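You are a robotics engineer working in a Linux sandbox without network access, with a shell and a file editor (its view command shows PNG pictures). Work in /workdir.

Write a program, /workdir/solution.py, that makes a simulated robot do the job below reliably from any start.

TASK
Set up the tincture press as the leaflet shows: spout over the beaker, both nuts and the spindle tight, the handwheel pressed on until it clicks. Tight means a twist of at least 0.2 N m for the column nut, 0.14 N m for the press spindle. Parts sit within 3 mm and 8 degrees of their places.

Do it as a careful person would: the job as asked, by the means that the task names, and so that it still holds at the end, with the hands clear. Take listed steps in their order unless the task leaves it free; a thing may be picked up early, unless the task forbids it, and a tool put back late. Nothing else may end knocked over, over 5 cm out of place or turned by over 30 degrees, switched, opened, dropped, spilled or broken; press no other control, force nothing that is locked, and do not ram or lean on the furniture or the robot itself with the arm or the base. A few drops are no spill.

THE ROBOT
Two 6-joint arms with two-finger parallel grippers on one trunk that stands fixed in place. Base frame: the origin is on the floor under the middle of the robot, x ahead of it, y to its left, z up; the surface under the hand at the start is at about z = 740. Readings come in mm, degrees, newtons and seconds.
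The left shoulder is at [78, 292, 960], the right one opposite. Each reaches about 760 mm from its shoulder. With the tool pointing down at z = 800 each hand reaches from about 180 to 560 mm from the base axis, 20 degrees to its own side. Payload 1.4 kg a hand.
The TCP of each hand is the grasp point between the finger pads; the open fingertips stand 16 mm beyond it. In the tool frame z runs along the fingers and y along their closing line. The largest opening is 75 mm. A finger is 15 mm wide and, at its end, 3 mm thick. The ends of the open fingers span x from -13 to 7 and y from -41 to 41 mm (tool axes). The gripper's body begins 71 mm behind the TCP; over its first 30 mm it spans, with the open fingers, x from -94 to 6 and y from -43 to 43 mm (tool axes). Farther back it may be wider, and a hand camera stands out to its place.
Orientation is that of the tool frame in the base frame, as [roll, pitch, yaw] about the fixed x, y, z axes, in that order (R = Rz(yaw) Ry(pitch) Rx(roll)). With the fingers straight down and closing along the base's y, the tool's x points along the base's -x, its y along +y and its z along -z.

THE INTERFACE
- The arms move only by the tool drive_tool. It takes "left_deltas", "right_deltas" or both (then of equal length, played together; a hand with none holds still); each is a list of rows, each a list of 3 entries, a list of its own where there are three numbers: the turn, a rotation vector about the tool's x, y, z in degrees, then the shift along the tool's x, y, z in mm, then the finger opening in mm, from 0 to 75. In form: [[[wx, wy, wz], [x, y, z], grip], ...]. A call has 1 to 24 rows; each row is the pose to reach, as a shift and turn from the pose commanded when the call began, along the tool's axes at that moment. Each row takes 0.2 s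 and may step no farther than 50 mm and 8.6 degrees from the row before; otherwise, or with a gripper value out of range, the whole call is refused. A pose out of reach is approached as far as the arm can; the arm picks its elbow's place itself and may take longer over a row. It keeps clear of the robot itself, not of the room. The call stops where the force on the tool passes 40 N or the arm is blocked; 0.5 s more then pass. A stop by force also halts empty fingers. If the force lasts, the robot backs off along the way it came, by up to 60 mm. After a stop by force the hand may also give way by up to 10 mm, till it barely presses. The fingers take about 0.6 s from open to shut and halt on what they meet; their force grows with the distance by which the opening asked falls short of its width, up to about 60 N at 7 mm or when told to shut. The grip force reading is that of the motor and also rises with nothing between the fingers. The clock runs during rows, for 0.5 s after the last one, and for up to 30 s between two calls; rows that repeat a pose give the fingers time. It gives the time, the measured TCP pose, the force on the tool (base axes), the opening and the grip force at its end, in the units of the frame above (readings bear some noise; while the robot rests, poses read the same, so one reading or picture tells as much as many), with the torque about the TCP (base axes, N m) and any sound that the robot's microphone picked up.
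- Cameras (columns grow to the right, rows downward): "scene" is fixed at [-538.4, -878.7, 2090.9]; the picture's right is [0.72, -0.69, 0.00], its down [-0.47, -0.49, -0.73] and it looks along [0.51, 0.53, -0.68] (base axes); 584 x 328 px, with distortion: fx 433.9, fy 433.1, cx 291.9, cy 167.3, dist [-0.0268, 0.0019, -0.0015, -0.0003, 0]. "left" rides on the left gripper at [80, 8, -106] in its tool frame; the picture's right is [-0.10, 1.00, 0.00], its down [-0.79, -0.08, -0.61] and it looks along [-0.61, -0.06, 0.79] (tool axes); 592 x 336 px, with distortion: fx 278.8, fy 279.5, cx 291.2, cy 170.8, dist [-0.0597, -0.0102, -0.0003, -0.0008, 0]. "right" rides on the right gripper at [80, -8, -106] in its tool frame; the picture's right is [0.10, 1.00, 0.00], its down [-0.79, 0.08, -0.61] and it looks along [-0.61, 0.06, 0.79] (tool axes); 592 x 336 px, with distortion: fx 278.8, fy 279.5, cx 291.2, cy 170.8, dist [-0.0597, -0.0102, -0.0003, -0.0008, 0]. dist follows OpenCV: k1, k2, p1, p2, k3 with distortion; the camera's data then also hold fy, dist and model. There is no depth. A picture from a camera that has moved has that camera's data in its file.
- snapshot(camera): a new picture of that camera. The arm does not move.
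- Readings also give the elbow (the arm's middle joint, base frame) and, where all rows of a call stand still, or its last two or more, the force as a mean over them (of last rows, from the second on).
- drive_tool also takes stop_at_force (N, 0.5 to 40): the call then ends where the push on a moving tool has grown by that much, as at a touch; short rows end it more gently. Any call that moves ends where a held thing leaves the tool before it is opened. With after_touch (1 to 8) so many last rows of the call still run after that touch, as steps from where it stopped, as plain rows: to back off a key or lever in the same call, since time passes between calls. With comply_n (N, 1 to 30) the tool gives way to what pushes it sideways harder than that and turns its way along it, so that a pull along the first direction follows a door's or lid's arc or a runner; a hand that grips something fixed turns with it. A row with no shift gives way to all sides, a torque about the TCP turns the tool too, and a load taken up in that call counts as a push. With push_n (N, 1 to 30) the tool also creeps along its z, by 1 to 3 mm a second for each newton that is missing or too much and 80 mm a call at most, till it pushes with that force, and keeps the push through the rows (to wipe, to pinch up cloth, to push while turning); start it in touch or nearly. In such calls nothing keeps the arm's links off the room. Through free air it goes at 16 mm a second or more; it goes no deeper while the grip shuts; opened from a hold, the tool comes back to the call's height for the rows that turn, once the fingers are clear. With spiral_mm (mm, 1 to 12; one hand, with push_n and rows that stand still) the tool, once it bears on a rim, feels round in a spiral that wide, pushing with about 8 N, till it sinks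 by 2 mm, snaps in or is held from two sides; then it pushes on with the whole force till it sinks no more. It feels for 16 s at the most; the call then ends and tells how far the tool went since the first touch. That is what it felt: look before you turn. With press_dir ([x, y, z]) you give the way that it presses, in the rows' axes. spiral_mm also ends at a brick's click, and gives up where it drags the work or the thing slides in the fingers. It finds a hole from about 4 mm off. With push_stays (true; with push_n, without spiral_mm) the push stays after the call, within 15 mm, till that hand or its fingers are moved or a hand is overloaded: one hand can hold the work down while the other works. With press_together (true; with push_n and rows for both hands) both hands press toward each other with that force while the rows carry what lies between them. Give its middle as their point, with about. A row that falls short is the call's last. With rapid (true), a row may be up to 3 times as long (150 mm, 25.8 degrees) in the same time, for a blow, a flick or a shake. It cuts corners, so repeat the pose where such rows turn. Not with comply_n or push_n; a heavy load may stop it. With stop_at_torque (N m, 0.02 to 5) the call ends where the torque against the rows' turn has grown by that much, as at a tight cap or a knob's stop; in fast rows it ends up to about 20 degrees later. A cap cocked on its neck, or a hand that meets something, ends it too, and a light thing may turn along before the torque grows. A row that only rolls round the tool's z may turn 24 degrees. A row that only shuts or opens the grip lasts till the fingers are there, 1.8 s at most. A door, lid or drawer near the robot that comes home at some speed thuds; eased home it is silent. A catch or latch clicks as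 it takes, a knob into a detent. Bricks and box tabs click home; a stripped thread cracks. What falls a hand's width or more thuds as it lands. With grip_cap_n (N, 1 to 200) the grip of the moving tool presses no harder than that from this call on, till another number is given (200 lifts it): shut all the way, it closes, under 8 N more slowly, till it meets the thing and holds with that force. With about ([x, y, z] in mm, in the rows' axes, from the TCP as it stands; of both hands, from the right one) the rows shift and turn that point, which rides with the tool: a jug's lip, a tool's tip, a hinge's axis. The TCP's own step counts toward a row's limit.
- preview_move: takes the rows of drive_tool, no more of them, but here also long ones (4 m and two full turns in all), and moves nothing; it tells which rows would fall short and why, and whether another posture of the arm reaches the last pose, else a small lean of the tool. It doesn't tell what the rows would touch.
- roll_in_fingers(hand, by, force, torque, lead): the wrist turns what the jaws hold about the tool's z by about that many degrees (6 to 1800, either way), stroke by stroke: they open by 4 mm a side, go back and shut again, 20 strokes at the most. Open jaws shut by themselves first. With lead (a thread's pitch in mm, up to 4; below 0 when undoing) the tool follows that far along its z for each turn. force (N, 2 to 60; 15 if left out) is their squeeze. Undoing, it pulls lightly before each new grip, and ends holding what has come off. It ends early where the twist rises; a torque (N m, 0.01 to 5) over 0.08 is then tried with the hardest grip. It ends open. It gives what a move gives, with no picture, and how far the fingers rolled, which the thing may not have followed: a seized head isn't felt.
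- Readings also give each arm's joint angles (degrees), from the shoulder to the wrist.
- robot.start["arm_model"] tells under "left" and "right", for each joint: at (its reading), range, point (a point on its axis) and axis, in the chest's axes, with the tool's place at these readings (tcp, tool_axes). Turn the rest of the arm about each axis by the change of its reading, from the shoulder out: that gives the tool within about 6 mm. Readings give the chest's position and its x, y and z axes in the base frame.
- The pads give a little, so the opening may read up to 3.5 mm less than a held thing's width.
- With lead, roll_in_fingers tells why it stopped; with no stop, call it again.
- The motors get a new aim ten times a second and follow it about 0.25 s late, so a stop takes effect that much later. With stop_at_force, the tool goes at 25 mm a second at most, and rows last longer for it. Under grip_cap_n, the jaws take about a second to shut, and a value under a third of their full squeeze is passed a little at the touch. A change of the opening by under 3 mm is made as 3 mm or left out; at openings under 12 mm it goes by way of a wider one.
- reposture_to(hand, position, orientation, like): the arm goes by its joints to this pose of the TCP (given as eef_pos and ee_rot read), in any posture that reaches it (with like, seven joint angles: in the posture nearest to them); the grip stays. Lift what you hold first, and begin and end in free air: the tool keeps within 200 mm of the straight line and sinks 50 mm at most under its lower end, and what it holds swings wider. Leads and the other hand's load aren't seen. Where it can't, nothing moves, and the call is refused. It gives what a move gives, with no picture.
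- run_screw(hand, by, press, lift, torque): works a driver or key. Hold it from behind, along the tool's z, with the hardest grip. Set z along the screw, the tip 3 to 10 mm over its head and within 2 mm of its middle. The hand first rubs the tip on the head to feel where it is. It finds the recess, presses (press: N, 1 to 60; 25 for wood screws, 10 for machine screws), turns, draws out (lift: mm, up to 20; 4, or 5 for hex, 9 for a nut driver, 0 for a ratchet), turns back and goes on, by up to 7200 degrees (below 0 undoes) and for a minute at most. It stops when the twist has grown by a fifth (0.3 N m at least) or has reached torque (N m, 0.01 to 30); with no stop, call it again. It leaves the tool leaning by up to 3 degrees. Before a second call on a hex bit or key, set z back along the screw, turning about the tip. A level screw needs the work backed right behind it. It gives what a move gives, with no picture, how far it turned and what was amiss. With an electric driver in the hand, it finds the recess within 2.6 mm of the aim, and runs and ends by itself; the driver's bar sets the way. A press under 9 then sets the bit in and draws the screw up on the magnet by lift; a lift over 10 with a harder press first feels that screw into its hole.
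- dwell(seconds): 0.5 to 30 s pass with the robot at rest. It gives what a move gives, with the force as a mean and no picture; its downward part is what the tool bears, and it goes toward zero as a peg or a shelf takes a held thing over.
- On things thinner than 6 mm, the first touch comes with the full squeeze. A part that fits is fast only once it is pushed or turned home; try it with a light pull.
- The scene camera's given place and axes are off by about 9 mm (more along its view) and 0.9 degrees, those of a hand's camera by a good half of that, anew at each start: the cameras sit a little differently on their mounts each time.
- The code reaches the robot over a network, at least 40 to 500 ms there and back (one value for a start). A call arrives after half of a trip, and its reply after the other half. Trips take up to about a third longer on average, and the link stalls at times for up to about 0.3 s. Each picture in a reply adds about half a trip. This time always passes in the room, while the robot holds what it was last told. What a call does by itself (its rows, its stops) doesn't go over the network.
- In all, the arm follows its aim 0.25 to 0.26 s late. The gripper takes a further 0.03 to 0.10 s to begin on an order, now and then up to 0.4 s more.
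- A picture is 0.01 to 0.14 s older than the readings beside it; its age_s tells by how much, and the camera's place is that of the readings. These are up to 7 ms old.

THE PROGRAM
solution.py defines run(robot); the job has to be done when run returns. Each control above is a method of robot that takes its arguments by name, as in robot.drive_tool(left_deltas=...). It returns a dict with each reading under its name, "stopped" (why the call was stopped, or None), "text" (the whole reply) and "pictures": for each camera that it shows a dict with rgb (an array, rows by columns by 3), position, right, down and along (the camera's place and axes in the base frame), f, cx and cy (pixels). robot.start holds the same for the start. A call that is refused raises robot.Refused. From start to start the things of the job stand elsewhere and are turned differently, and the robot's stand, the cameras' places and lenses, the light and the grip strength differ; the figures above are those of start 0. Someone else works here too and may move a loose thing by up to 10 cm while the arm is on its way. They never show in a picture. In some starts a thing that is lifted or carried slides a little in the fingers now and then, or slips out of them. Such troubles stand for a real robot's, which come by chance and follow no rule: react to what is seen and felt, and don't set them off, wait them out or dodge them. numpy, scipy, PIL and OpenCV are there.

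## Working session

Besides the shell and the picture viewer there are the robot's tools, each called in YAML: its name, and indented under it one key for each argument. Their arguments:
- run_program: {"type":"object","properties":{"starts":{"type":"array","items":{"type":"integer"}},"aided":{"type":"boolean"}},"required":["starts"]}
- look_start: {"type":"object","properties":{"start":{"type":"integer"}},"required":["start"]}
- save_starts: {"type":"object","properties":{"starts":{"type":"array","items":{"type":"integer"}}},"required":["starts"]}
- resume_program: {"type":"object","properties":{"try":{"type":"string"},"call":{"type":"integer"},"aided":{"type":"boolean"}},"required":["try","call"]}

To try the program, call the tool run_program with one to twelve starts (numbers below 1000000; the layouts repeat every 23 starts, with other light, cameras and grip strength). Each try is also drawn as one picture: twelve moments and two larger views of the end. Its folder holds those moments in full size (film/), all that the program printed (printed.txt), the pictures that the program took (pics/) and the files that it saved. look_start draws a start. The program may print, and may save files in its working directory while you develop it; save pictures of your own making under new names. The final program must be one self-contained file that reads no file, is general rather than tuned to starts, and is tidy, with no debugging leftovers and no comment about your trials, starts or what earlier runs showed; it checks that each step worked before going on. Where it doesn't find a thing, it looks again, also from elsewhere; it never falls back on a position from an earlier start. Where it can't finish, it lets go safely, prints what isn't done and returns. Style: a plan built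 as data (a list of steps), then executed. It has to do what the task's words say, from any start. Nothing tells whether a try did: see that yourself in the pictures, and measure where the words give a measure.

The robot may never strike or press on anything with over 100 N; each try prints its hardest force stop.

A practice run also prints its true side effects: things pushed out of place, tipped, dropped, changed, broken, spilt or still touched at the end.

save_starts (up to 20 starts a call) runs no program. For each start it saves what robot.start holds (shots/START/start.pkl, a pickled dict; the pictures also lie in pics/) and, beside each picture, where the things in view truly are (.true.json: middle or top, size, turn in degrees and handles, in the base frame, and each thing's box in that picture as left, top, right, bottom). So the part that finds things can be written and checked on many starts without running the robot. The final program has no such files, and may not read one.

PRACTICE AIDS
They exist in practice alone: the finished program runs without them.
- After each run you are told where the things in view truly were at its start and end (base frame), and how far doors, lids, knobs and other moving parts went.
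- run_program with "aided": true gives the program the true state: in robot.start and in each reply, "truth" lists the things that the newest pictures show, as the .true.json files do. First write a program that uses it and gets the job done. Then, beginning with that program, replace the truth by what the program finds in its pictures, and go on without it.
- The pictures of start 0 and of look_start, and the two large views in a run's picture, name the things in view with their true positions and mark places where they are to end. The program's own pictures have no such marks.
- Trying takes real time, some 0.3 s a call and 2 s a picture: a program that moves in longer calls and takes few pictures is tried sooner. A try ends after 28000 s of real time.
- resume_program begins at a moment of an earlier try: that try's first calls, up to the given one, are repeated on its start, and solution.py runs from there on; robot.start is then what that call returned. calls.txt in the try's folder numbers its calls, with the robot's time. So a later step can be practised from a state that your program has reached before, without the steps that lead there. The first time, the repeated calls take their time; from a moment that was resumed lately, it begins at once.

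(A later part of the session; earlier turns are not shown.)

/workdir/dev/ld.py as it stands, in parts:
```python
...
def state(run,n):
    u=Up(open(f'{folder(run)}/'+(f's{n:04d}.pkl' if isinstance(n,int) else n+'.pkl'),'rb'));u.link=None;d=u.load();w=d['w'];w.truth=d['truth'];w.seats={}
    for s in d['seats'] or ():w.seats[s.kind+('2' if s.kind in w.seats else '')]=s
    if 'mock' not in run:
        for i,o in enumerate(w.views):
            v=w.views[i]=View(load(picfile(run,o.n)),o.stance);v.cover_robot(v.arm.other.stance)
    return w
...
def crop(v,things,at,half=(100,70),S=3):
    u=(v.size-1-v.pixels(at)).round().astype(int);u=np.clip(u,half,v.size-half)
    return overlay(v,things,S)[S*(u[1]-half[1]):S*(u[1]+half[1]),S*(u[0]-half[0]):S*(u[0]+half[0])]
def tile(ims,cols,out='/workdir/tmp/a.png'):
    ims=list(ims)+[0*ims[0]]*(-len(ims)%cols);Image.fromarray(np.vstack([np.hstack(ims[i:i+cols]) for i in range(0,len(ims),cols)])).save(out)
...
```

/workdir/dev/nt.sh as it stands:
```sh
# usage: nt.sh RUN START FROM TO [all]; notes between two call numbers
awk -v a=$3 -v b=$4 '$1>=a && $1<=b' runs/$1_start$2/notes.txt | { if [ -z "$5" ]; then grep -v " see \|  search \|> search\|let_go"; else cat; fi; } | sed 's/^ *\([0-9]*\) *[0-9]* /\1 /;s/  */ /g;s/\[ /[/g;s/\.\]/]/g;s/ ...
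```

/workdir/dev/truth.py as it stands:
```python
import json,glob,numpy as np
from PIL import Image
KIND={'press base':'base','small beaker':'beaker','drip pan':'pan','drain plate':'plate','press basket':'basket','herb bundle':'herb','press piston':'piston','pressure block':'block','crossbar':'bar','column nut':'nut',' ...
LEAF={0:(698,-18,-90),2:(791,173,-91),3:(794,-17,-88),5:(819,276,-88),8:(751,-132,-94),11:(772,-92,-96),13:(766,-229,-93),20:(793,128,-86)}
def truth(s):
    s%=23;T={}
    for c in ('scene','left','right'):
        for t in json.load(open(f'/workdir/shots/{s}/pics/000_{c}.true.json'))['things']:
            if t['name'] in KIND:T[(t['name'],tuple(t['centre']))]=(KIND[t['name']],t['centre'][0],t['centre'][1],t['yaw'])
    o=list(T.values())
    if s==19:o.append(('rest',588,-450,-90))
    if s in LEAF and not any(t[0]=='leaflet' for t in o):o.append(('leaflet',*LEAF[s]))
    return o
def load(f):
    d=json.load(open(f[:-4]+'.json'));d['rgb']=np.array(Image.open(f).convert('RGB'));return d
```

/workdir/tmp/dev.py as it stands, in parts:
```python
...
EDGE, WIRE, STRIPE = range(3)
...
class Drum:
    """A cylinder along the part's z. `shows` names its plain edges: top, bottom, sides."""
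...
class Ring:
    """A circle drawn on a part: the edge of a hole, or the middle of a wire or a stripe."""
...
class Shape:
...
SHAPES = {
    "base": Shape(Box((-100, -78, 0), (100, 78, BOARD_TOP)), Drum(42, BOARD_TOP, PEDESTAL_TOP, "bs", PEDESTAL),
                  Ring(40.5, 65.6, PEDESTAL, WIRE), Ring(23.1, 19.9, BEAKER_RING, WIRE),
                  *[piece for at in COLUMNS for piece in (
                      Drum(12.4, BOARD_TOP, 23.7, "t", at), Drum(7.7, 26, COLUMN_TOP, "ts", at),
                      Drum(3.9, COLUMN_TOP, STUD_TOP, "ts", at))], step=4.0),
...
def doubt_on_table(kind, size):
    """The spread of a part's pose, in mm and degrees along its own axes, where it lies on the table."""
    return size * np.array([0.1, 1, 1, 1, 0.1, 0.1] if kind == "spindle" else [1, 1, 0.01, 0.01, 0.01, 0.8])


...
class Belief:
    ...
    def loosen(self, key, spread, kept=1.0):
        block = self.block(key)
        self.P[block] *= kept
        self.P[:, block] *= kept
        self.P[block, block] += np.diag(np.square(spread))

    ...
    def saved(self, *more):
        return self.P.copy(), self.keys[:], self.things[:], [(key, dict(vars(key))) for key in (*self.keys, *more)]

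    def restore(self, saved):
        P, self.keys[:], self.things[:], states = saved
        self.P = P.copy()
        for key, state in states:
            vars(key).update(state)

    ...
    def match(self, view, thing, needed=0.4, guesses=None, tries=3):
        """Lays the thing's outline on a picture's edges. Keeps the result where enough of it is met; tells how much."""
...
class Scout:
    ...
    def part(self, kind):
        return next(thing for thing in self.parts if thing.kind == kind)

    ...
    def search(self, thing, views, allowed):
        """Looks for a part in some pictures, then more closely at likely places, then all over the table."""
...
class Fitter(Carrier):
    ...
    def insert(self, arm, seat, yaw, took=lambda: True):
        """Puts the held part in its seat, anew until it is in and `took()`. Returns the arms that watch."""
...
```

View /workdir/tmp/a.png

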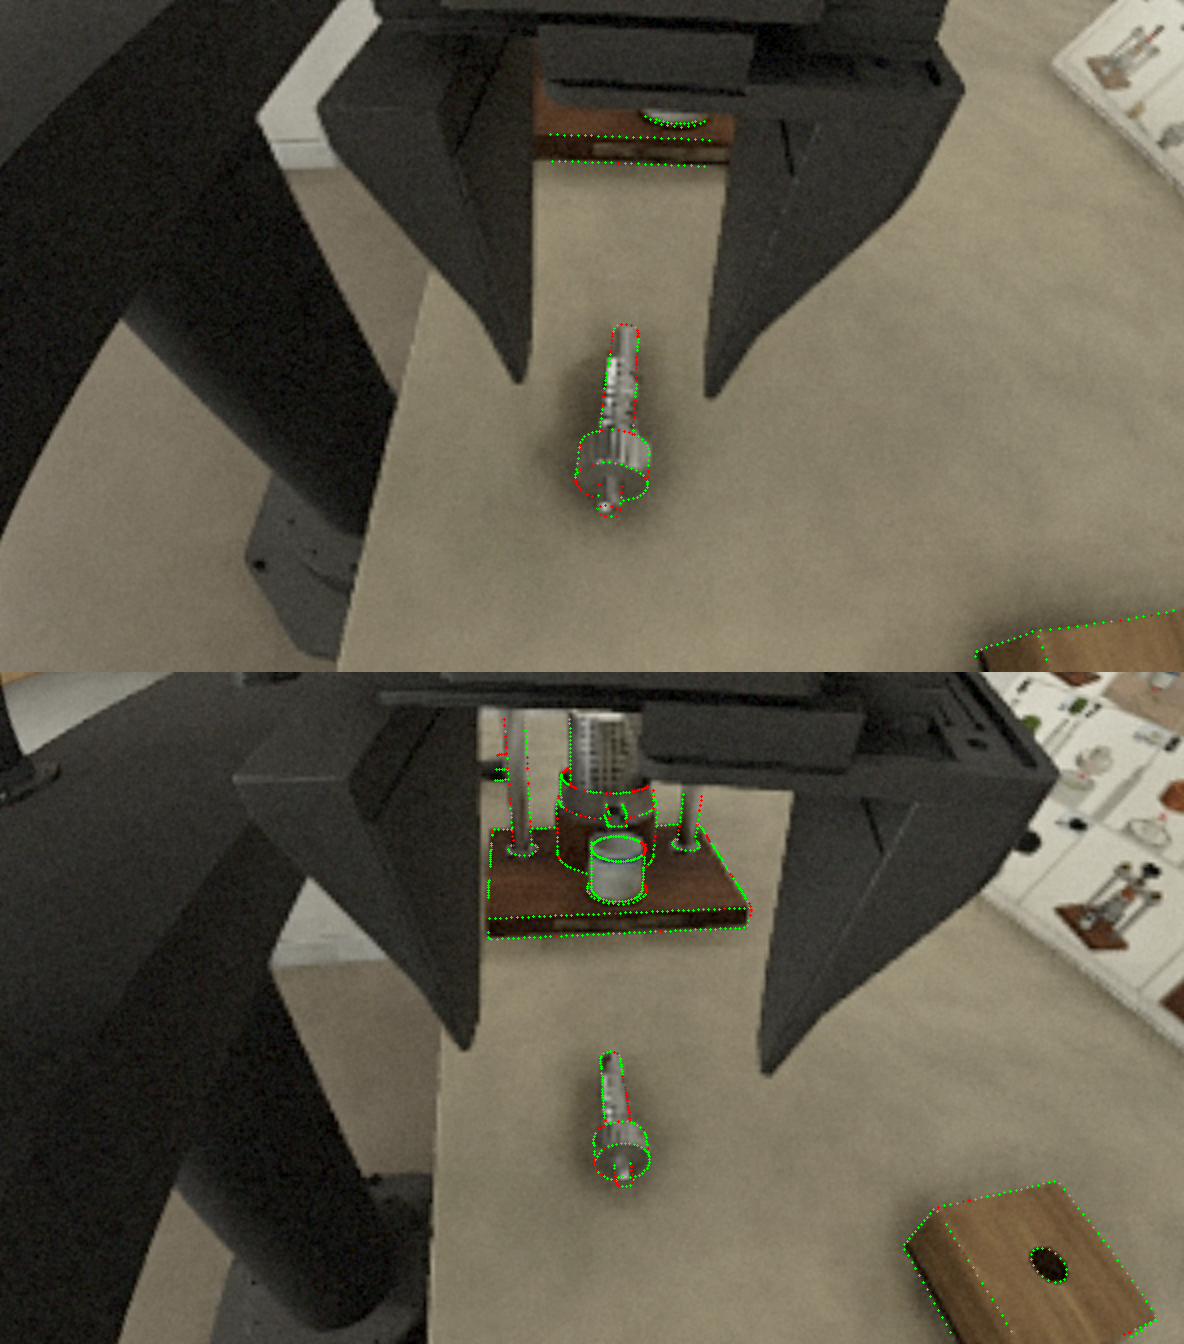

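```bash
cd /workdir; for r in runs/0{18,19,20,21}_start*; do grep -h -i "thud\|left the tool\|slipped" $r/notes.txt | grep -v SETBACK | cut -c1-220 | sed "s|^|${r:5} |"; grep -h "SETBACK.*\(left the tool\|slipped\)" $r/notes.txt | sed "s|^|${r:5} |;s/SETBACK.*\[/[/" | cut -c1-200; done; for r in runs/0{18,19,20,21}_start*; do grep -c "> grasp True" $r/notes.txt; done | paste -sd+ | bc
```

```text
018_start11   45   99  # drive_tool stopped in row 6 (left hand): the held thing left the tool; the commanded pose is now the measured one
018_start11   45   99 ['place_base', 'haul', 'drag', 'bear', 'run', 'drive']
018_start14   63  139  # drive_tool stopped in row 4 (left hand): the held thing left the tool; the commanded pose is now the measured one
018_start14  653 1508  # drive_tool stopped in row 16 (left hand): the held thing left the tool; the commanded pose is now the measured one
018_start14   63  139 ['place_base', 'haul', 'drag', 'bear', 'run', 'drive']
018_start3   64  116  # drive_tool stopped in row 8 (left hand): the held thing left the tool; the commanded pose is now the measured one
018_start3   85  156  # drive_tool stopped in row 7 (left hand): the held thing left the tool; the commanded pose is now the measured one
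018_start3   64  116 ['place_base', 'haul', 'drag', 'bear', 'run', 'drive']
018_start3   85  156 ['place_base', 'haul', 'drag', 'bear', 'run', 'drive']
018_start5   43   86  # drive_tool stopped in row 9 (right hand): the held thing left the tool; the commanded pose is now the measured one
018_start5   69  136   # drive_tool stopped in row 6 (left hand): the held thing left the tool; the commanded pose is now the measured one
018_start5   43   86 ['place_base', 'haul', 'drag', 'bear', 'run', 'drive']
018_start5   69  136 ['stack', 'insert', 'travel', 'run', 'drive']
020_start10   45  100  # drive_tool stopped in row 6 (left hand): the held thing left the tool; the commanded pose is now the measured one
020_start10   64  133  # drive_tool stopped in row 4 (left hand): the held thing left the tool; the commanded pose is now the measured one
020_start11   60  130  # drive_tool stopped in row 7 (left hand): the held thing left the tool; the commanded pose is now the measured one
020_start11   82  178  # drive_tool stopped in row 8 (left hand): the held thing left the tool; the commanded pose is now the measured one
020_start18   48  108  # drive_tool stopped in row 7 (right hand): the held thing left the tool; the commanded pose is now the measured one
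020_start18   70  160  # drive_tool stopped in row 6 (left hand): the held thing left the tool; the commanded pose is now the measured one
020_start2   48  101  # drive_tool stopped in row 6 (right hand): the held thing left the tool; the commanded pose is now the measured one
020_start3  277  454   # drive_tool heard: thud, thud, thud, thud
020_start4   64  140  # drive_tool stopped in row 8 (left hand): the held thing left the tool; the commanded pose is now the measured one
020_start4   83  181  # drive_tool stopped in row 9 (left hand): the held thing left the tool; the commanded pose is now the measured one
020_start7   66  166  # drive_tool stopped in row 6 (right hand): the held thing left the tool; the commanded pose is now the measured one
020_start7   85  211  # drive_tool stopped in row 5 (left hand): the held thing left the tool; the commanded pose is now the measured one
020_start9   47  103  # drive_tool stopped in row 8 (left hand): the held thing left the tool; the commanded pose is now the measured one
020_start9   69  145  # drive_tool stopped in row 9 (left hand): the held thing left the tool; the commanded pose is now the measured one
020_start9  404  800   # drive_tool stopped in row 9 (left hand): the held thing left the tool; the commanded pose is now the measured one
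020_start9  404  800 ['stack', 'insert', 'travel', 'run', 'drive']
021_start12  344  622   # drive_tool heard: thud | stopped in row 11 (right hand): the held thing left the tool; the commanded pose is now the measured one
021_start12  344  622 ['stack', 'insert', 'travel', 'run', 'drive']
021_start13   46  128  # drive_tool stopped in row 7 (left hand): the held thing left the tool; the commanded pose is now the measured one
021_start13   65  165  # drive_tool stopped in row 4 (left hand): the held thing left the tool; the commanded pose is now the measured one
021_start13   84  203  # drive_tool stopped in row 4 (left hand): the held thing left the tool; the commanded pose is now the measured one
021_start13  103  242  # drive_tool stopped in row 6 (left hand): the held thing left the tool; the commanded pose is now the measured one
021_start13  718 1702  # drive_tool stopped in row 15 (right hand): the held thing left the tool; the commanded pose is now the measured one
021_start14   51  130  # drive_tool stopped in row 4 (right hand): the held thing left the tool; the commanded pose is now the measured one
021_start15  195  467   # drive_tool heard: thud
021_start30  128  354   # drive_tool stopped in row 5 (right hand): the held thing left the tool; the commanded pose is now the measured one
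021_start30  128  354 ['stack', 'fetch', 'set_down', 'travel', 'run', 'drive']
021_start32  791 1704  # drive_tool stops so far: 2, the hardest at 51 N | stopped in row 22 (left hand): the held thing left the tool; the commanded pose is now the measured one
021_start34   73  199  # drive_tool stopped in row 6 (left hand): the held thing left the tool; the commanded pose is now the measured one
021_start34  462 1069    # drive_tool stopped in row 6 (left hand): the held thing left the tool; the commanded pose is now the measured one
021_start34  462 1069 ['stack', 'fetch', 'take', 'grasp', 'glide', 'run', 'drive']
021_start6   69  146    # drive_tool stopped in row 6 (right hand): the held thing left the tool; the commanded pose is now the measured one
021_start6  343  688    # drive_tool stopped in row 8 (right hand): the held thing left the tool; the commanded pose is now the measured one
021_start6   69  146 ['stack', 'fetch', 'take', 'grasp', 'glide', 'run', 'drive']
021_start6  343  688 ['stack', 'insert', 'ease_down', 'glide', 'run', 'drive']
021_start8   27   60  # drive_tool stopped in row 6 (left hand): the held thing left the tool; the commanded pose is now the measured onegrep: runs/019_start0/notes.txt: No such file or directory
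grep: runs/019_start0/notes.txt: No such file or directory
grep: runs/019_start1/notes.txt: No such file or directory
grep: runs/019_start1/notes.txt: No such file or directory
bash: bc: command not found
grep: runs/019_start0/notes.txt: No such file or directory
grep: runs/019_start1/notes.txt: No such file or directory
```

```bash
cd /workdir; C=200 sh dev/nt.sh 020 9 398 440 all | head -30;  C=200 sh dev/nt.sh 018 5 66 90 all | head -20; C=200 sh dev/nt.sh 021 12 335 375 all | head -30; C=200 sh dev/nt.sh 021 30 122 140 all | head -20; C=200 sh dev/nt.sh 021 34 458 475 all | head
```

```text
400 see l pan s0.72 e[9 4 0] z11 t0/0 y-0
403 see l pan s0.75 e[10 4 0] z52 t1/1 y1
403 > grasp True local[7 37.6 22.1] open3.2 pitch29 pan s0.75 e[10 4 0] z52 t1/1 y1
403 insert L pan 0
404 # drive_tool stopped in row 9 (left hand): the held thing left the tool; the commanded pose is now the measured one
404 SETBACK stopped in row 9 (left hand): the held thing left the tool; the commanded pose is now the measured one ['stack', 'insert', 'travel', 'run', 'drive']
404 recover
406 search pan () .
406 examine [428.3 197.6 751 ] 306.5
408 see l
408 examine [330 186 751] 306.5
410 see l
410 examine [470 0 750] 306.5
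412 see l
412 examine [470 400 750] 306.5
414 see l
414 examine [640 -428.3 751 ] 306.5
417 see r
417 examine [650 200 750] 306.5
420 see l
420 examine [290 0 750] 306.5
422 see l
422 examine [290 400 750] 306.5
424 see l
424 examine [650 0 750] 306.5
426 see l
426 examine [650 400 750] 306.5
428 see l
428 examine [692.1 295.6 751 ] 306.5
430 see l
68 see l beaker s0.82 e[2 0 1] z65 t1/0
68 > grasp local[9 0.4 30.8] open39.4 pitch20 beaker s0.82 e[2 0 1] z65 t1/0
68 insert L beaker 307.5
69 # drive_tool stopped in row 6 (left hand): the held thing left the tool; the commanded pose is now the measured one
69 SETBACK stopped in row 6 (left hand): the held thing left the tool; the commanded pose is now the measured one ['stack', 'insert', 'travel', 'run', 'drive']
69 recover
71 search beaker () .
71 examine [392.8 183.5 759.8] 271.4
73 see l
73 examine [304.8 199.1 759.8] 271.4
75 see l
75 examine [509 383 759.8] 271.4
77 see l
77 examine [470 200 750] 271.4
79 see l
79 examine [470 0 750] 271.4
81 see l
81 examine [290 0 750] 271.4
83 see l
83 examine [290 400 750] 271.4
336 see r
336 search herb (.) .
336 > search True herb s0.55 e[4 2 0] z24 t0/0
336 > confirm True herb s0.55 e[4 2 0] z24 t0/0
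336 grasp R herb [-5 -5 50]p50
338 see r herb s0.60 e[6 2 0] z24 t0/0
340 see r herb s0.53 e[6 2 0] z24 t0/0
343 see r herb s0.56 e[6 2 1] z66 t2/0
343 > grasp True local[38.9 0.5 35.6] open48.1 pitch51 herb s0.56 e[6 2 1] z66 t2/0
343 insert R herb 232.5
344 # drive_tool heard: thud | stopped in row 11 (right hand): the held thing left the tool; the commanded pose is now the measured one
344 SETBACK stopped in row 11 (right hand): the held thing left the tool; the commanded pose is now the measured one ['stack', 'insert', 'travel', 'run', 'drive']
344 recover
347 search herb () .
347 examine [413.7 35.2 764 ] 278.8
350 see l
350 examine [388.9 -55.5 764 ] 278.8
353 see r
353 examine [290 0 750] 278.8
356 see l
356 examine [470 200 750] 278.8
358 see l
358 examine [290 200 750] 278.8
360 see l
360 examine [650 0 750] 278.8
362 see l
362 examine [470 -200 750] 278.8
365 see r
365 examine [290 -200 750] 278.8
367 see r
124 see r pan s0.74 e[0 -3 0] z11 t0/0 y-1
127 see r pan s0.65 e[1 -2 1] z41 t1/1 y-0
127 > grasp True local[13.2 36.7 19.2] open3.7 pitch49 pan s0.65 e[1 -2 1] z41 t1/1 y-0
127 set_down R  .
128 # drive_tool stopped in row 5 (right hand): the held thing left the tool; the commanded pose is now the measured one
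128 SETBACK stopped in row 5 (right hand): the held thing left the tool; the commanded pose is now the measured one ['stack', 'fetch', 'set_down', 'travel', 'run', 'drive']
128 recover
131 search pan () .
131 examine [601.5 -320.3 751 ] 306.5
133 see r
133 > search True pan s0.67 e[-1 -2 0] z11 t0/0 y-1
133 take pan .
136 see r
136 search pan (.) .
136 > search True pan s0.73 e[-1 -2 0] z11 t0/0 y-1
136 > confirm True pan s0.73 e[-1 -2 0] z11 t0/0 y-1
136 grasp R pan [29 -24 24]p40
138 see r pan s0.74 e[-1 -2 0] z11 t0/0 y-1
460 see l herb s0.56 e[-1 5 0] z24 t0/0
462 # drive_tool stopped in row 6 (left hand): the held thing left the tool; the commanded pose is now the measured one
462 SETBACK stopped in row 6 (left hand): the held thing left the tool; the commanded pose is now the measured one ['stack', 'fetch', 'take', 'grasp', 'glide', 'run', 'drive']
462 recover
464 search herb () .
464 examine [494.8 154.8 764 ] 278.8
466 see l
466 > search True herb s0.58 e[-3 4 0] z24 t0/0
467 take herb .
469 see l
```

```bash
cd /workdir; cat > tmp/t54.py <<'E'
import sys,pickle,glob,io
class U(pickle.Unpickler):
    def persistent_load(s,p):
        return type(p[1],(),{}) if p[0]=='c' else None
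    def find_class(s,m,n):
        try:return super().find_class(m,n)
        except Exception:return type(n,(),{})
for run,name,a,b in(('020_start9','drip pan',403,440),('018_start5','small beaker',68,100),('021_start12','herb bundle',343,400)):
    last=None
    for f in sorted(glob.glob(f'/workdir/runs/{run}/s0*.pkl')):
        n=int(f[-8:-4])
        if a<=n<=b:
            try:d=U(open(f,'rb')).load()
            except Exception as e:print(run,n,'ERR',e);break
            t=[(x['centre'],x['tilt'],x.get('yaw')) for x in d['truth'] if x['name']==name]
            if t and t!=last:print(run,n,t,[(x['centre'],x['yaw']) for x in d['truth'] if x['name']=='press base']);last=t
E
python tmp/t54.py; python - <<'E'
from PIL import Image
import glob
ims=[Image.open(sorted(glob.glob(f'/workdir/runs/{r}/film/*.png'))[-1]).crop((100,20,580,380)) for r in('020_start9','018_start5','021_start12')]
o=Image.new('RGB',(480*3,360))
for i,m in enumerate(ims):o.paste(m,(480*i,0))
o.save('/workdir/tmp/a.png')
E
```

```text
020_start9 403 [([481.0, 342.0, 792.0], 1, 164.0)] [([418.0, 1.0, 842.0], 59.0)]
020_start9 408 [([313.0, 201.0, 768.0], 159, 77.0)] [([418.0, 1.0, 842.0], 59.0)]
018_start5 68 [([336.0, 198.0, 805.0], 0, -171.0)] [([487.0, 157.0, 842.0], 47.0)]
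018_start5 73 [([301.0, 189.0, 760.0], 91, -76.0)] [([487.0, 157.0, 842.0], 47.0)]
021_start12 343 [([448.0, -305.0, 806.0], 0, -56.0)] [([460.0, 75.0, 842.0], 121.0)]
021_start12 350 [([395.0, -63.0, 765.0], 90, -54.0)] [([460.0, 75.0, 842.0], 121.0)]
```

View /workdir/tmp/a.png

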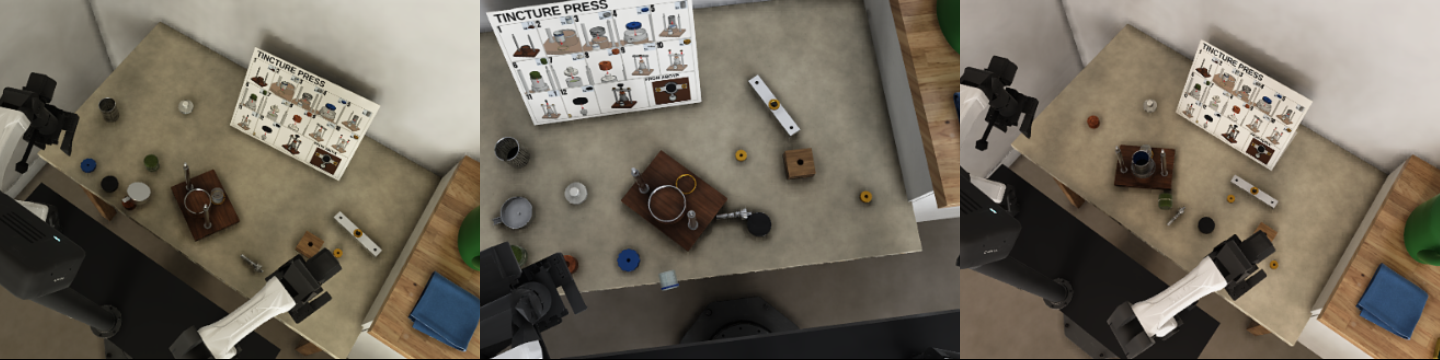

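```bash
cd /workdir; cat tmp/t36.py; for s in 6 8 13 14 30 32 34 41; do grep -h "see.*herb" runs/021_start$s/notes.txt | awk '{printf "%s ",$1}'; echo " <- $s"; done; python - <<'E'
import sys;sys.path.insert(0,'/workdir/dev')
from ld import *
import re
ims=[]
for s in (8,13,14,30):
    L=[int(l.split()[0]) for l in open(f'/workdir/runs/021_start{s}/notes.txt') if re.search('see.*herb',l)]
    for n in L[2],L[3]:
        w=state(f'021_start{s}',n);t=w.part('herb')
        ims+=[crop(v,[],t.middle,(70,60),3) for v in w.views]
tile(ims,3)
E
```

```text
import sys;sys.path.insert(0,'/workdir/dev')
from ld import *
import re
cases=[]
for d in sorted(glob.glob('/workdir/runs/020_start*')):
    L=open(d+'/notes.txt').read().split('\n');k=0
    for i,l in enumerate(L):
        if '> grasp True' in l and 'beaker' in l:
            n=int(l.split()[0]);cases.append((d.split('/')[-1],n))
            m=[int(x.split()[0]) for x in L[i+1:i+6] if ' see ' in x and 'beaker' in x and re.search(r'beaker.*t\d+/[012]$',x.strip())]
            cases+=[(d.split('/')[-1],x) for x in m[:1]]
S=[state(*c) for c in cases];print(len(S))
D=lambda s,z=39.6:Drum(20,0,z,s,hollow=True)
St=lambda r=19.9,z=33.8,**k:Ring(r,z,look=STRIPE,**k)
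models={'stripe':Shape(D('bs'),St(),step=2.5),'top+stripe':Shape(D('tbs'),St(),step=2.5),
'topw+stripe':Shape(D('bs'),St(),Ring(19.4,39.6,look=WIRE),step=2.5),'2stripe':Shape(D('bs'),St(),St(),step=2.5),'top+2stripe':Shape(D('tbs'),St(),St(),step=2.5)}
def trial(w,swing):
    t=w.part('beaker');v=next(v for v in w.views if v.arm is t.parent);B=w.belief;sv=B.saved()
    t.local=pose(rot_y(swing),[0,0,8])@pose(p=[0,0,-8])@t.local;B.reset(t,(1.5,1.5,1,2,2,2));B.let_slip(t,2)
    s=B.match(v,t,0.0);ax=t.parent.pose[:3,:3].T@UP;z=t.local[:3,2]
    r=(s,np.degrees(np.arctan2(z[0],-z[2])-np.arctan2(ax[0],-ax[2])),apply(t.local,t.shape.middle));B.restore(sv);return r
if __name__=='__main__':
  for name,m in models.items():
    SHAPES['beaker']=m;R=[]
    for w in S:
        t=w.part('beaker');T=t.pose;t.local=inverse(t.parent.pose)@pose(rot_z(yaw_of(T)),t.middle-m.middle)
        good=[trial(w,s) for s in(0,-5,5)]
        badr=[r[0] for r in(trial(w,s) for s in(-22,-14,14,22)) if abs(r[1])>8]
        R.append((np.mean([g[0] for g in good]),np.mean([g[1] for g in good]),np.std([g[1] for g in good]),norm(np.std([g[2] for g in good],0)),max(badr+[0])/max(good[0][0],.01)))
    R=np.array(R);print(f'{name:14s} support {R[:,0].mean():.2f} min {R[:,0].min():.2f} tilt mean {R[:,1].mean():.1f} rms {np.sqrt((R[:,1]**2).mean()):.1f} spread {R[:,2].mean():.2f} pos {R[:,3].mean():.2f} false/true mean {R[:,4].mean():.2f} max {R[:,4].max():.2f}')
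280 283 304 307 316 319 322 327 330 333 336 339 342  <- 6
239 242 245 250 253 256 259 262 267  <- 8
289 292 295 300 304 307 310 313 318  <- 13
249 252 255 259 263 266 269 272 275 280  <- 14
240 244 247 250 255 592 595 598 603 606 609 612 617  <- 30
253 256 259 263 266 269 272 277  <- 32
457 460 471 474 477 482 485 488 491 496  <- 34
311 314 322 325 328 332 335 338 341 346  <- 41
```

View /workdir/tmp/a.png

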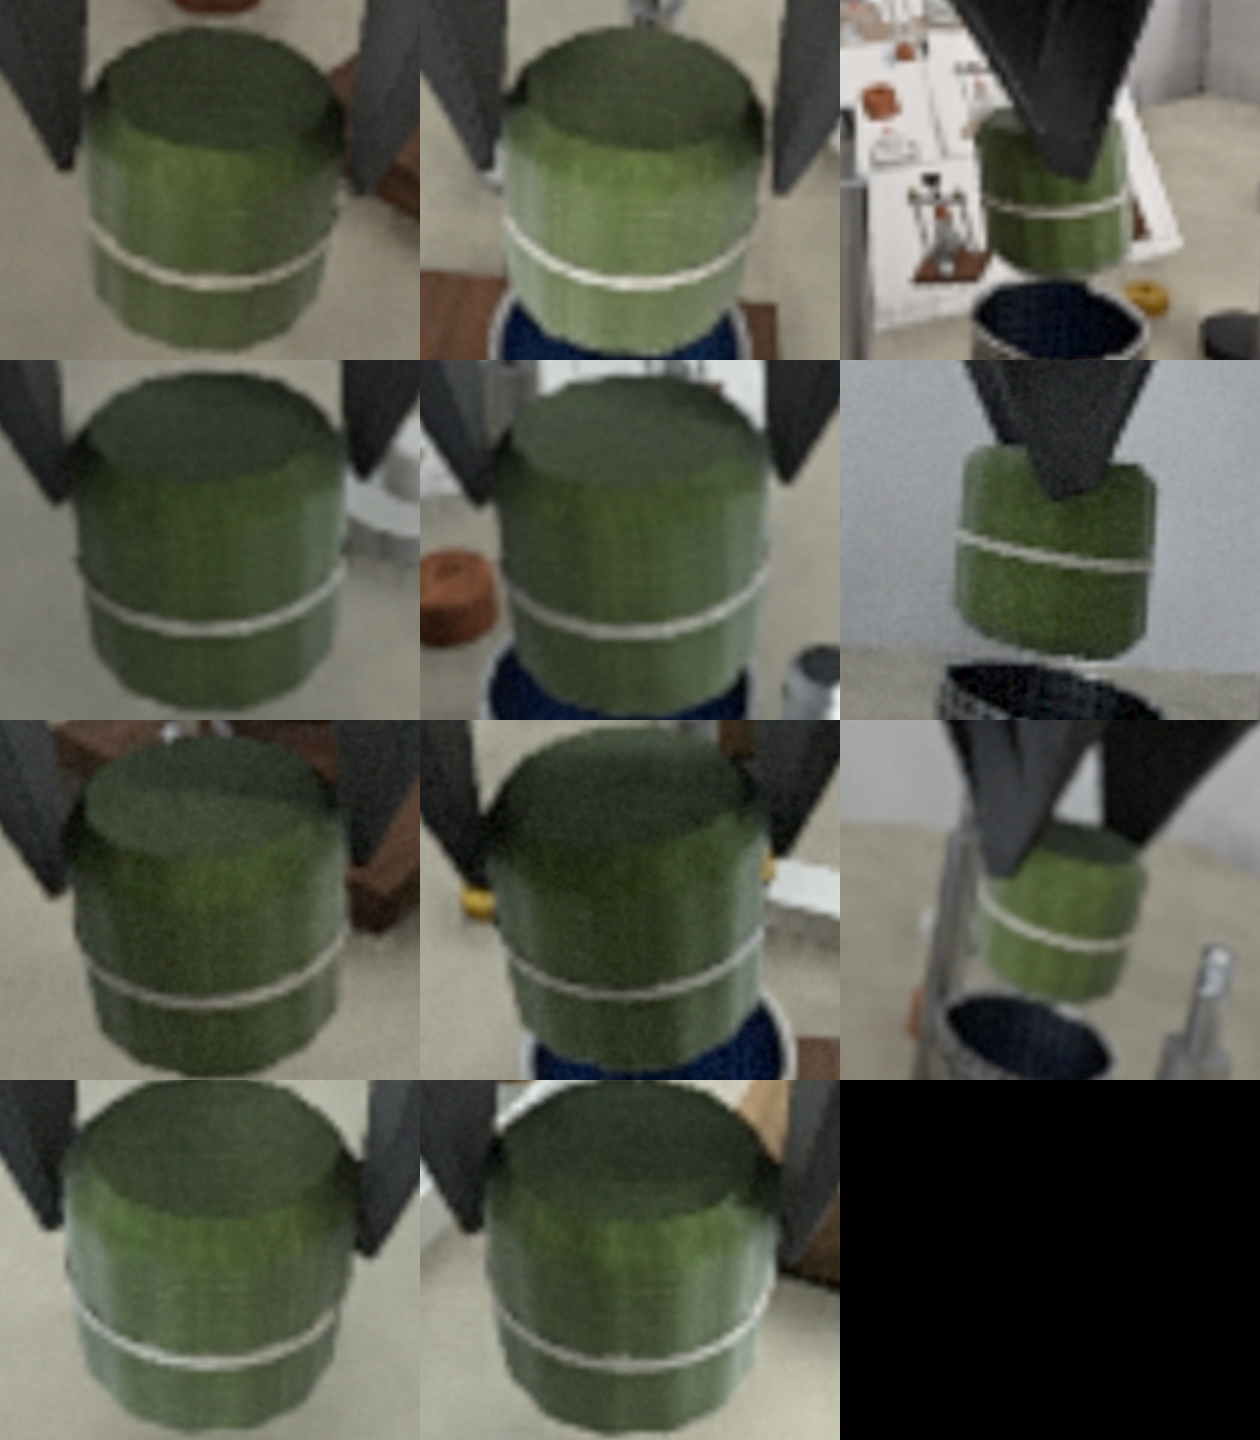

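```bash
cd /workdir; cat > tmp/t55.py <<'E'
import sys;sys.path.insert(0,'/workdir/dev')
from ld import *
import re
C=[]
for s in (6,8,13,14,30,32,34,41,12):
    L=[int(l.split()[0]) for l in open(f'/workdir/runs/021_start{s}/notes.txt') if re.search('see.*herb',l)]
    for n in L[:2]:C.append(state(f'021_start{s}',n))
def model(r,z0,rt,zt,rs,zs,two=0):
    st=[Ring(rs,zs+d,near_half=True) for d in(-two,two)] if two else [Ring(rs,zs,look=WIRE,near_half=True)]
    return Shape(Drum(r,z0,zt-z0,'s'),Drum(rt,0,zt,'tb'),Ring(r,z0,near_half=True),*st)
def ev(m):
    SHAPES['herb']=m;R=[]
    for w in C:
        t=w.part('herb');B=w.belief;sv=B.saved()
        if t.parent is None:
            B.loosen(t,doubt_on_table('herb',3));R.append(B.match(w.views[0],t,0.0));B.restore(sv)
    return np.mean(R),np.min(R)
print('old',ev(SHAPES['herb']))
p=np.array([23.7,4.5,19.5,48,24.3,24,0]);best=ev(model(*p))[0];print(best)
for rep in range(2):
  for i,d in((2,.6),(1,.8),(0,.25),(3,.5),(4,.4),(5,.5)):
    for s in(1,-1):
        while True:
            q=p.copy();q[i]+=s*d;e=ev(model(*q))[0]
            if e>best+.002:p,best=q,e
            else:break
  print(p,ev(model(*p)))
for two in(.8,1.0,1.2):
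    q=p.copy();q[6]=two;print(two,ev(model(*q)))
SHAPES['herb']=model(*p);ims=[]
for w in C[::3]:
    t=w.part('herb');w.belief.match(w.views[0],t,0.0);ims.append(crop(w.views[0],[t],t.middle,(70,60),3))
tile(ims,3)
E
time python tmp/t55.py
```

```text
old (np.float64(0.4966208394038576), np.float64(0.3508771929824561))
0.6559463285422813
[23.95  4.5  19.5  48.   25.1  24.    0.  ] (np.float64(0.6890966711190157), np.float64(0.36585365853658536))
[23.95  4.5  19.5  48.   25.1  24.    0.  ] (np.float64(0.6890966711190157), np.float64(0.36585365853658536))
0.8 (np.float64(0.6335354412513508), np.float64(0.2727272727272727))
1.0 (np.float64(0.682946125988773), np.float64(0.3424657534246575))
1.2 (np.float64(0.703695431369206), np.float64(0.3310344827586207))
real	0m9.918s
user	0m9.646s
sys	0m0.160s
```

View /workdir/tmp/a.png

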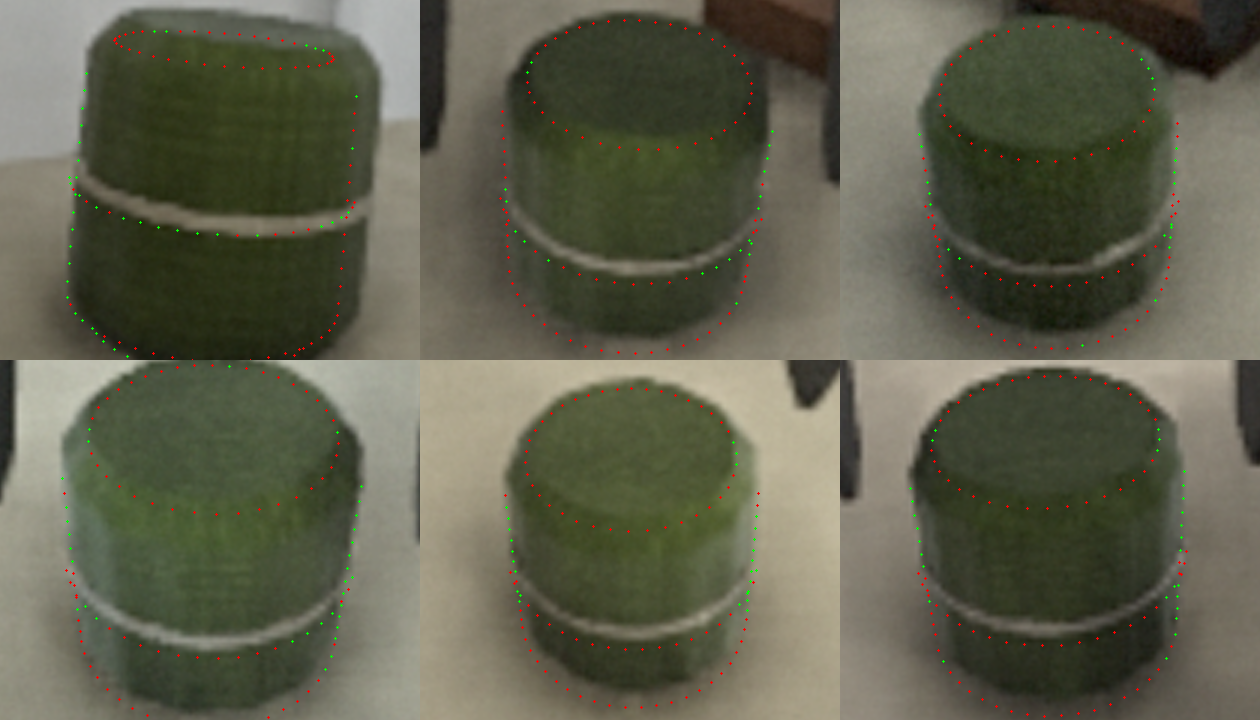

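```bash
cd /workdir; sed -i "s/B.loosen(t,doubt_on_table('herb',3));/B.loosen(t,[4,4,3,.5,.5,1]);/; s/t=w.part('herb');w.belief.match(w.views\[0\],t,0.0);/t=w.part('herb');w.belief.loosen(t,[4,4,3,.5,.5,1]);w.belief.match(w.views[0],t,0.0);/" tmp/t55.py; python tmp/t55.py
```

```text
old (np.float64(0.5196056209819652), np.float64(0.42857142857142855))
0.7138678901584322
[23.95  6.1  19.5  48.   24.3  24.    0.  ] (np.float64(0.7399915480753864), np.float64(0.6126126126126126))
[23.95  6.1  19.5  48.   24.3  24.    0.  ] (np.float64(0.7399915480753864), np.float64(0.6126126126126126))
0.8 (np.float64(0.7355931783009703), np.float64(0.609375))
1.0 (np.float64(0.7703331555637017), np.float64(0.6766917293233082))
1.2 (np.float64(0.7812291091469726), np.float64(0.6541353383458647))
```

View /workdir/tmp/a.png

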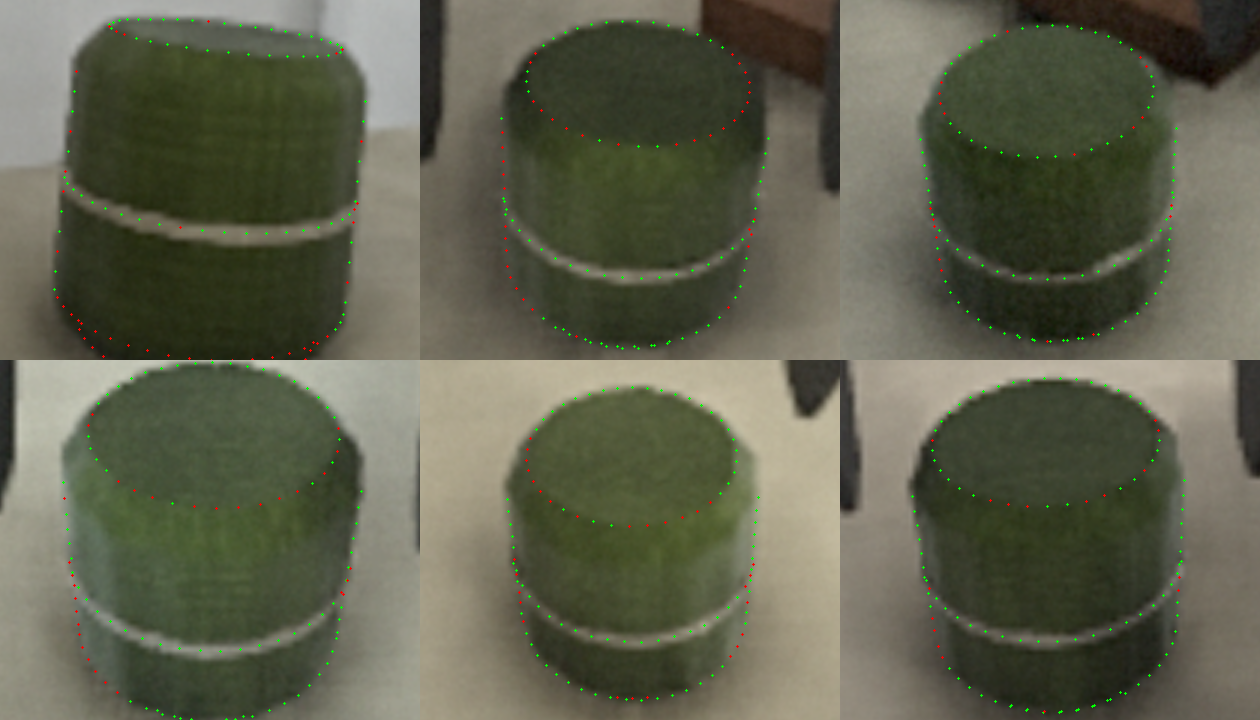

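```bash
cd /workdir; for k in beaker pan plate basket herb piston block bar wheel; do echo -n "$k: "; grep -h "> stack.* $k s" runs/021_start*/notes.txt | sed "s/.* $k s\([0-9.]*\).*/\1/" | sort | tr '\n' ' '; echo; done; for s in 6 8 12 13 14 15 26 30 32 34 41 43; do echo "$s: $(tail -1 runs/021_start$s/notes.txt) $(grep -h SETBACK runs/021_start$s/notes.txt | sed 's/^ *\([0-9]*\) *[0-9]* *SETBACK \([^[]*\).*/\1 \2/' | cut -c1-45 | tr '\n' ';')"; done; cat dev/mk2.sh; grep -n "def \|^class " dev/mock.py
```

```text
beaker: 0.67 0.70 0.71 0.75 0.75 0.76 0.76 0.77 0.80 0.84 0.85 0.90 
pan: 0.65 0.65 0.65 0.68 0.72 0.73 0.73 0.75 0.79 0.82 0.83 0.86 
plate: 0.63 0.68 0.75 0.83 0.86 0.88 0.91 0.92 0.93 0.95 
basket: 0.69 0.78 0.80 0.80 0.81 0.83 0.83 0.84 0.86 0.93 
herb: 0.51 0.53 0.67 0.67 0.75 0.75 0.75 0.88 
piston: 0.72 0.76 0.77 0.78 0.80 0.81 0.82 
block: 0.76 0.76 0.78 0.81 0.84 0.89 0.92 
bar: 0.61 0.78 0.81 0.81 0.82 0.86 0.89 
wheel: 0.68 0.75 0.80 0.84 0.88 0.89 
6:  385  780 END cpu 141 69 stopped in row 6 (right hand): the held th;283 the hand did not get to the herb ;307 the hand did not get to the herb ;343 stopped in row 8 (right hand): the held t;380 the arms cannot get there ;382 the arms cannot get there ;
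8:  917 1956 END cpu 143 71 something holds the arm back ;124 the hand did not get to the pan ;
12:  482  902 END cpu 208 344 stopped in row 11 (right hand): the held ;430 the herb is nowhere to be seen ;475 the herb is nowhere to be seen ;477 the arms cannot get there ;479 the arms cannot get there ;
13:  944 2258 END cpu 205 229 the hand did not get to the basket ;240 the hand did not get to the basket ;327 the hand did not get to the piston ;757 the jaws missed the spindle ;897 something holds the arm back ;
14:  986 2515 END cpu 304 105 the hand did not get to the pan ;172 the hand did not get to the plate ;618 something holds the arm back ;812 something holds the arm back ;
15:  280  697 END cpu 138 171 the plate sits askew ;187 the hand did not get to the plate ;215 the plate could not be taken ;247 the plate could not be taken ;275 the plate could not be taken ;
26:  855 1807 END cpu 241 789 the hand did not get to the spindle ;801 the hand did not get to the spindle ;821 the hand did not get to the spindle ;835 something holds the arm back ;850 something holds the arm back ;
30: 1262 2970 END cpu 363 128 stopped in row 5 (right hand): the held t;321 the plate sits askew ;336 something holds the arm back ;462 the basket sits askew ;690 something holds the arm back ;1216 the hand did not get to the wheel ;
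32: 1134 2454 END cpu 389 210 the hand did not get to the basket ;389 something holds the arm back ;452 stopped in row 11 (left hand): the force ;481 something holds the arm back ;526 something holds the arm back ;623 the hand did not get to the nut ;817 something holds the arm back ;
34: 1192 2869 END cpu 410 291 the pan would not go in ;413 the basket sits askew ;462 stopped in row 6 (left hand): the held th;
41: 1220 1863 END cpu 292 148 the hand did not get to the basket ;314 the hand did not get to the herb ;506 something holds the arm back ;691 the piston would not go in ;876 the piston would not go in ;1054 the piston would not go in ;1208 the piston would not go in ;
43:  292  484 END cpu 115 88 the beaker sits askew ;184 the hand did not get to the plate ;216 the plate sits askew ;241 the plate could not be taken ;263 the hand did not get to the plate ;287 the plate could not be taken ;
# usage: mk2.sh L ... ; runs mocks two at a time
sh mk.sh
printf '%s\n' "$@" | xargs -P2 -I{} sh -c 'python dev/mock.py {} > tmp/m{}.txt 2>&1'
for a in "$@"; do tail -${N:-3} tmp/m$a.txt; grep -h "FAIL\|SETB\|Error\|MOCK\|^  File" tmp/mock/$a/notes.txt | tail -${K:-8} | cut -c1-170; done
11:class Mock:
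13:    def __init__(s):
23:    def truth(s):
28:    def say(s,key,*a):
30:    def reply(s,text=''):
34:    def tick(s,dt):s.n+=1;c=time.process_time();s.t+=dt+c-s.cpu;s.cpu=c
35:    def snapshot(s,camera):
39:    def reposture_to(s,hand,position,orientation,like=None):
41:    def home(s,t):
44:    def go(s,h,T,grip,exact=False):
110:    def drive_tool(s,left_deltas=None,right_deltas=None,**k):
118:def adopt(thing,c):
123:def match(self,view,thing,needed=.4,guesses=None,tries=0):
128:def pick_out(belief,views,thing,allowed):
```

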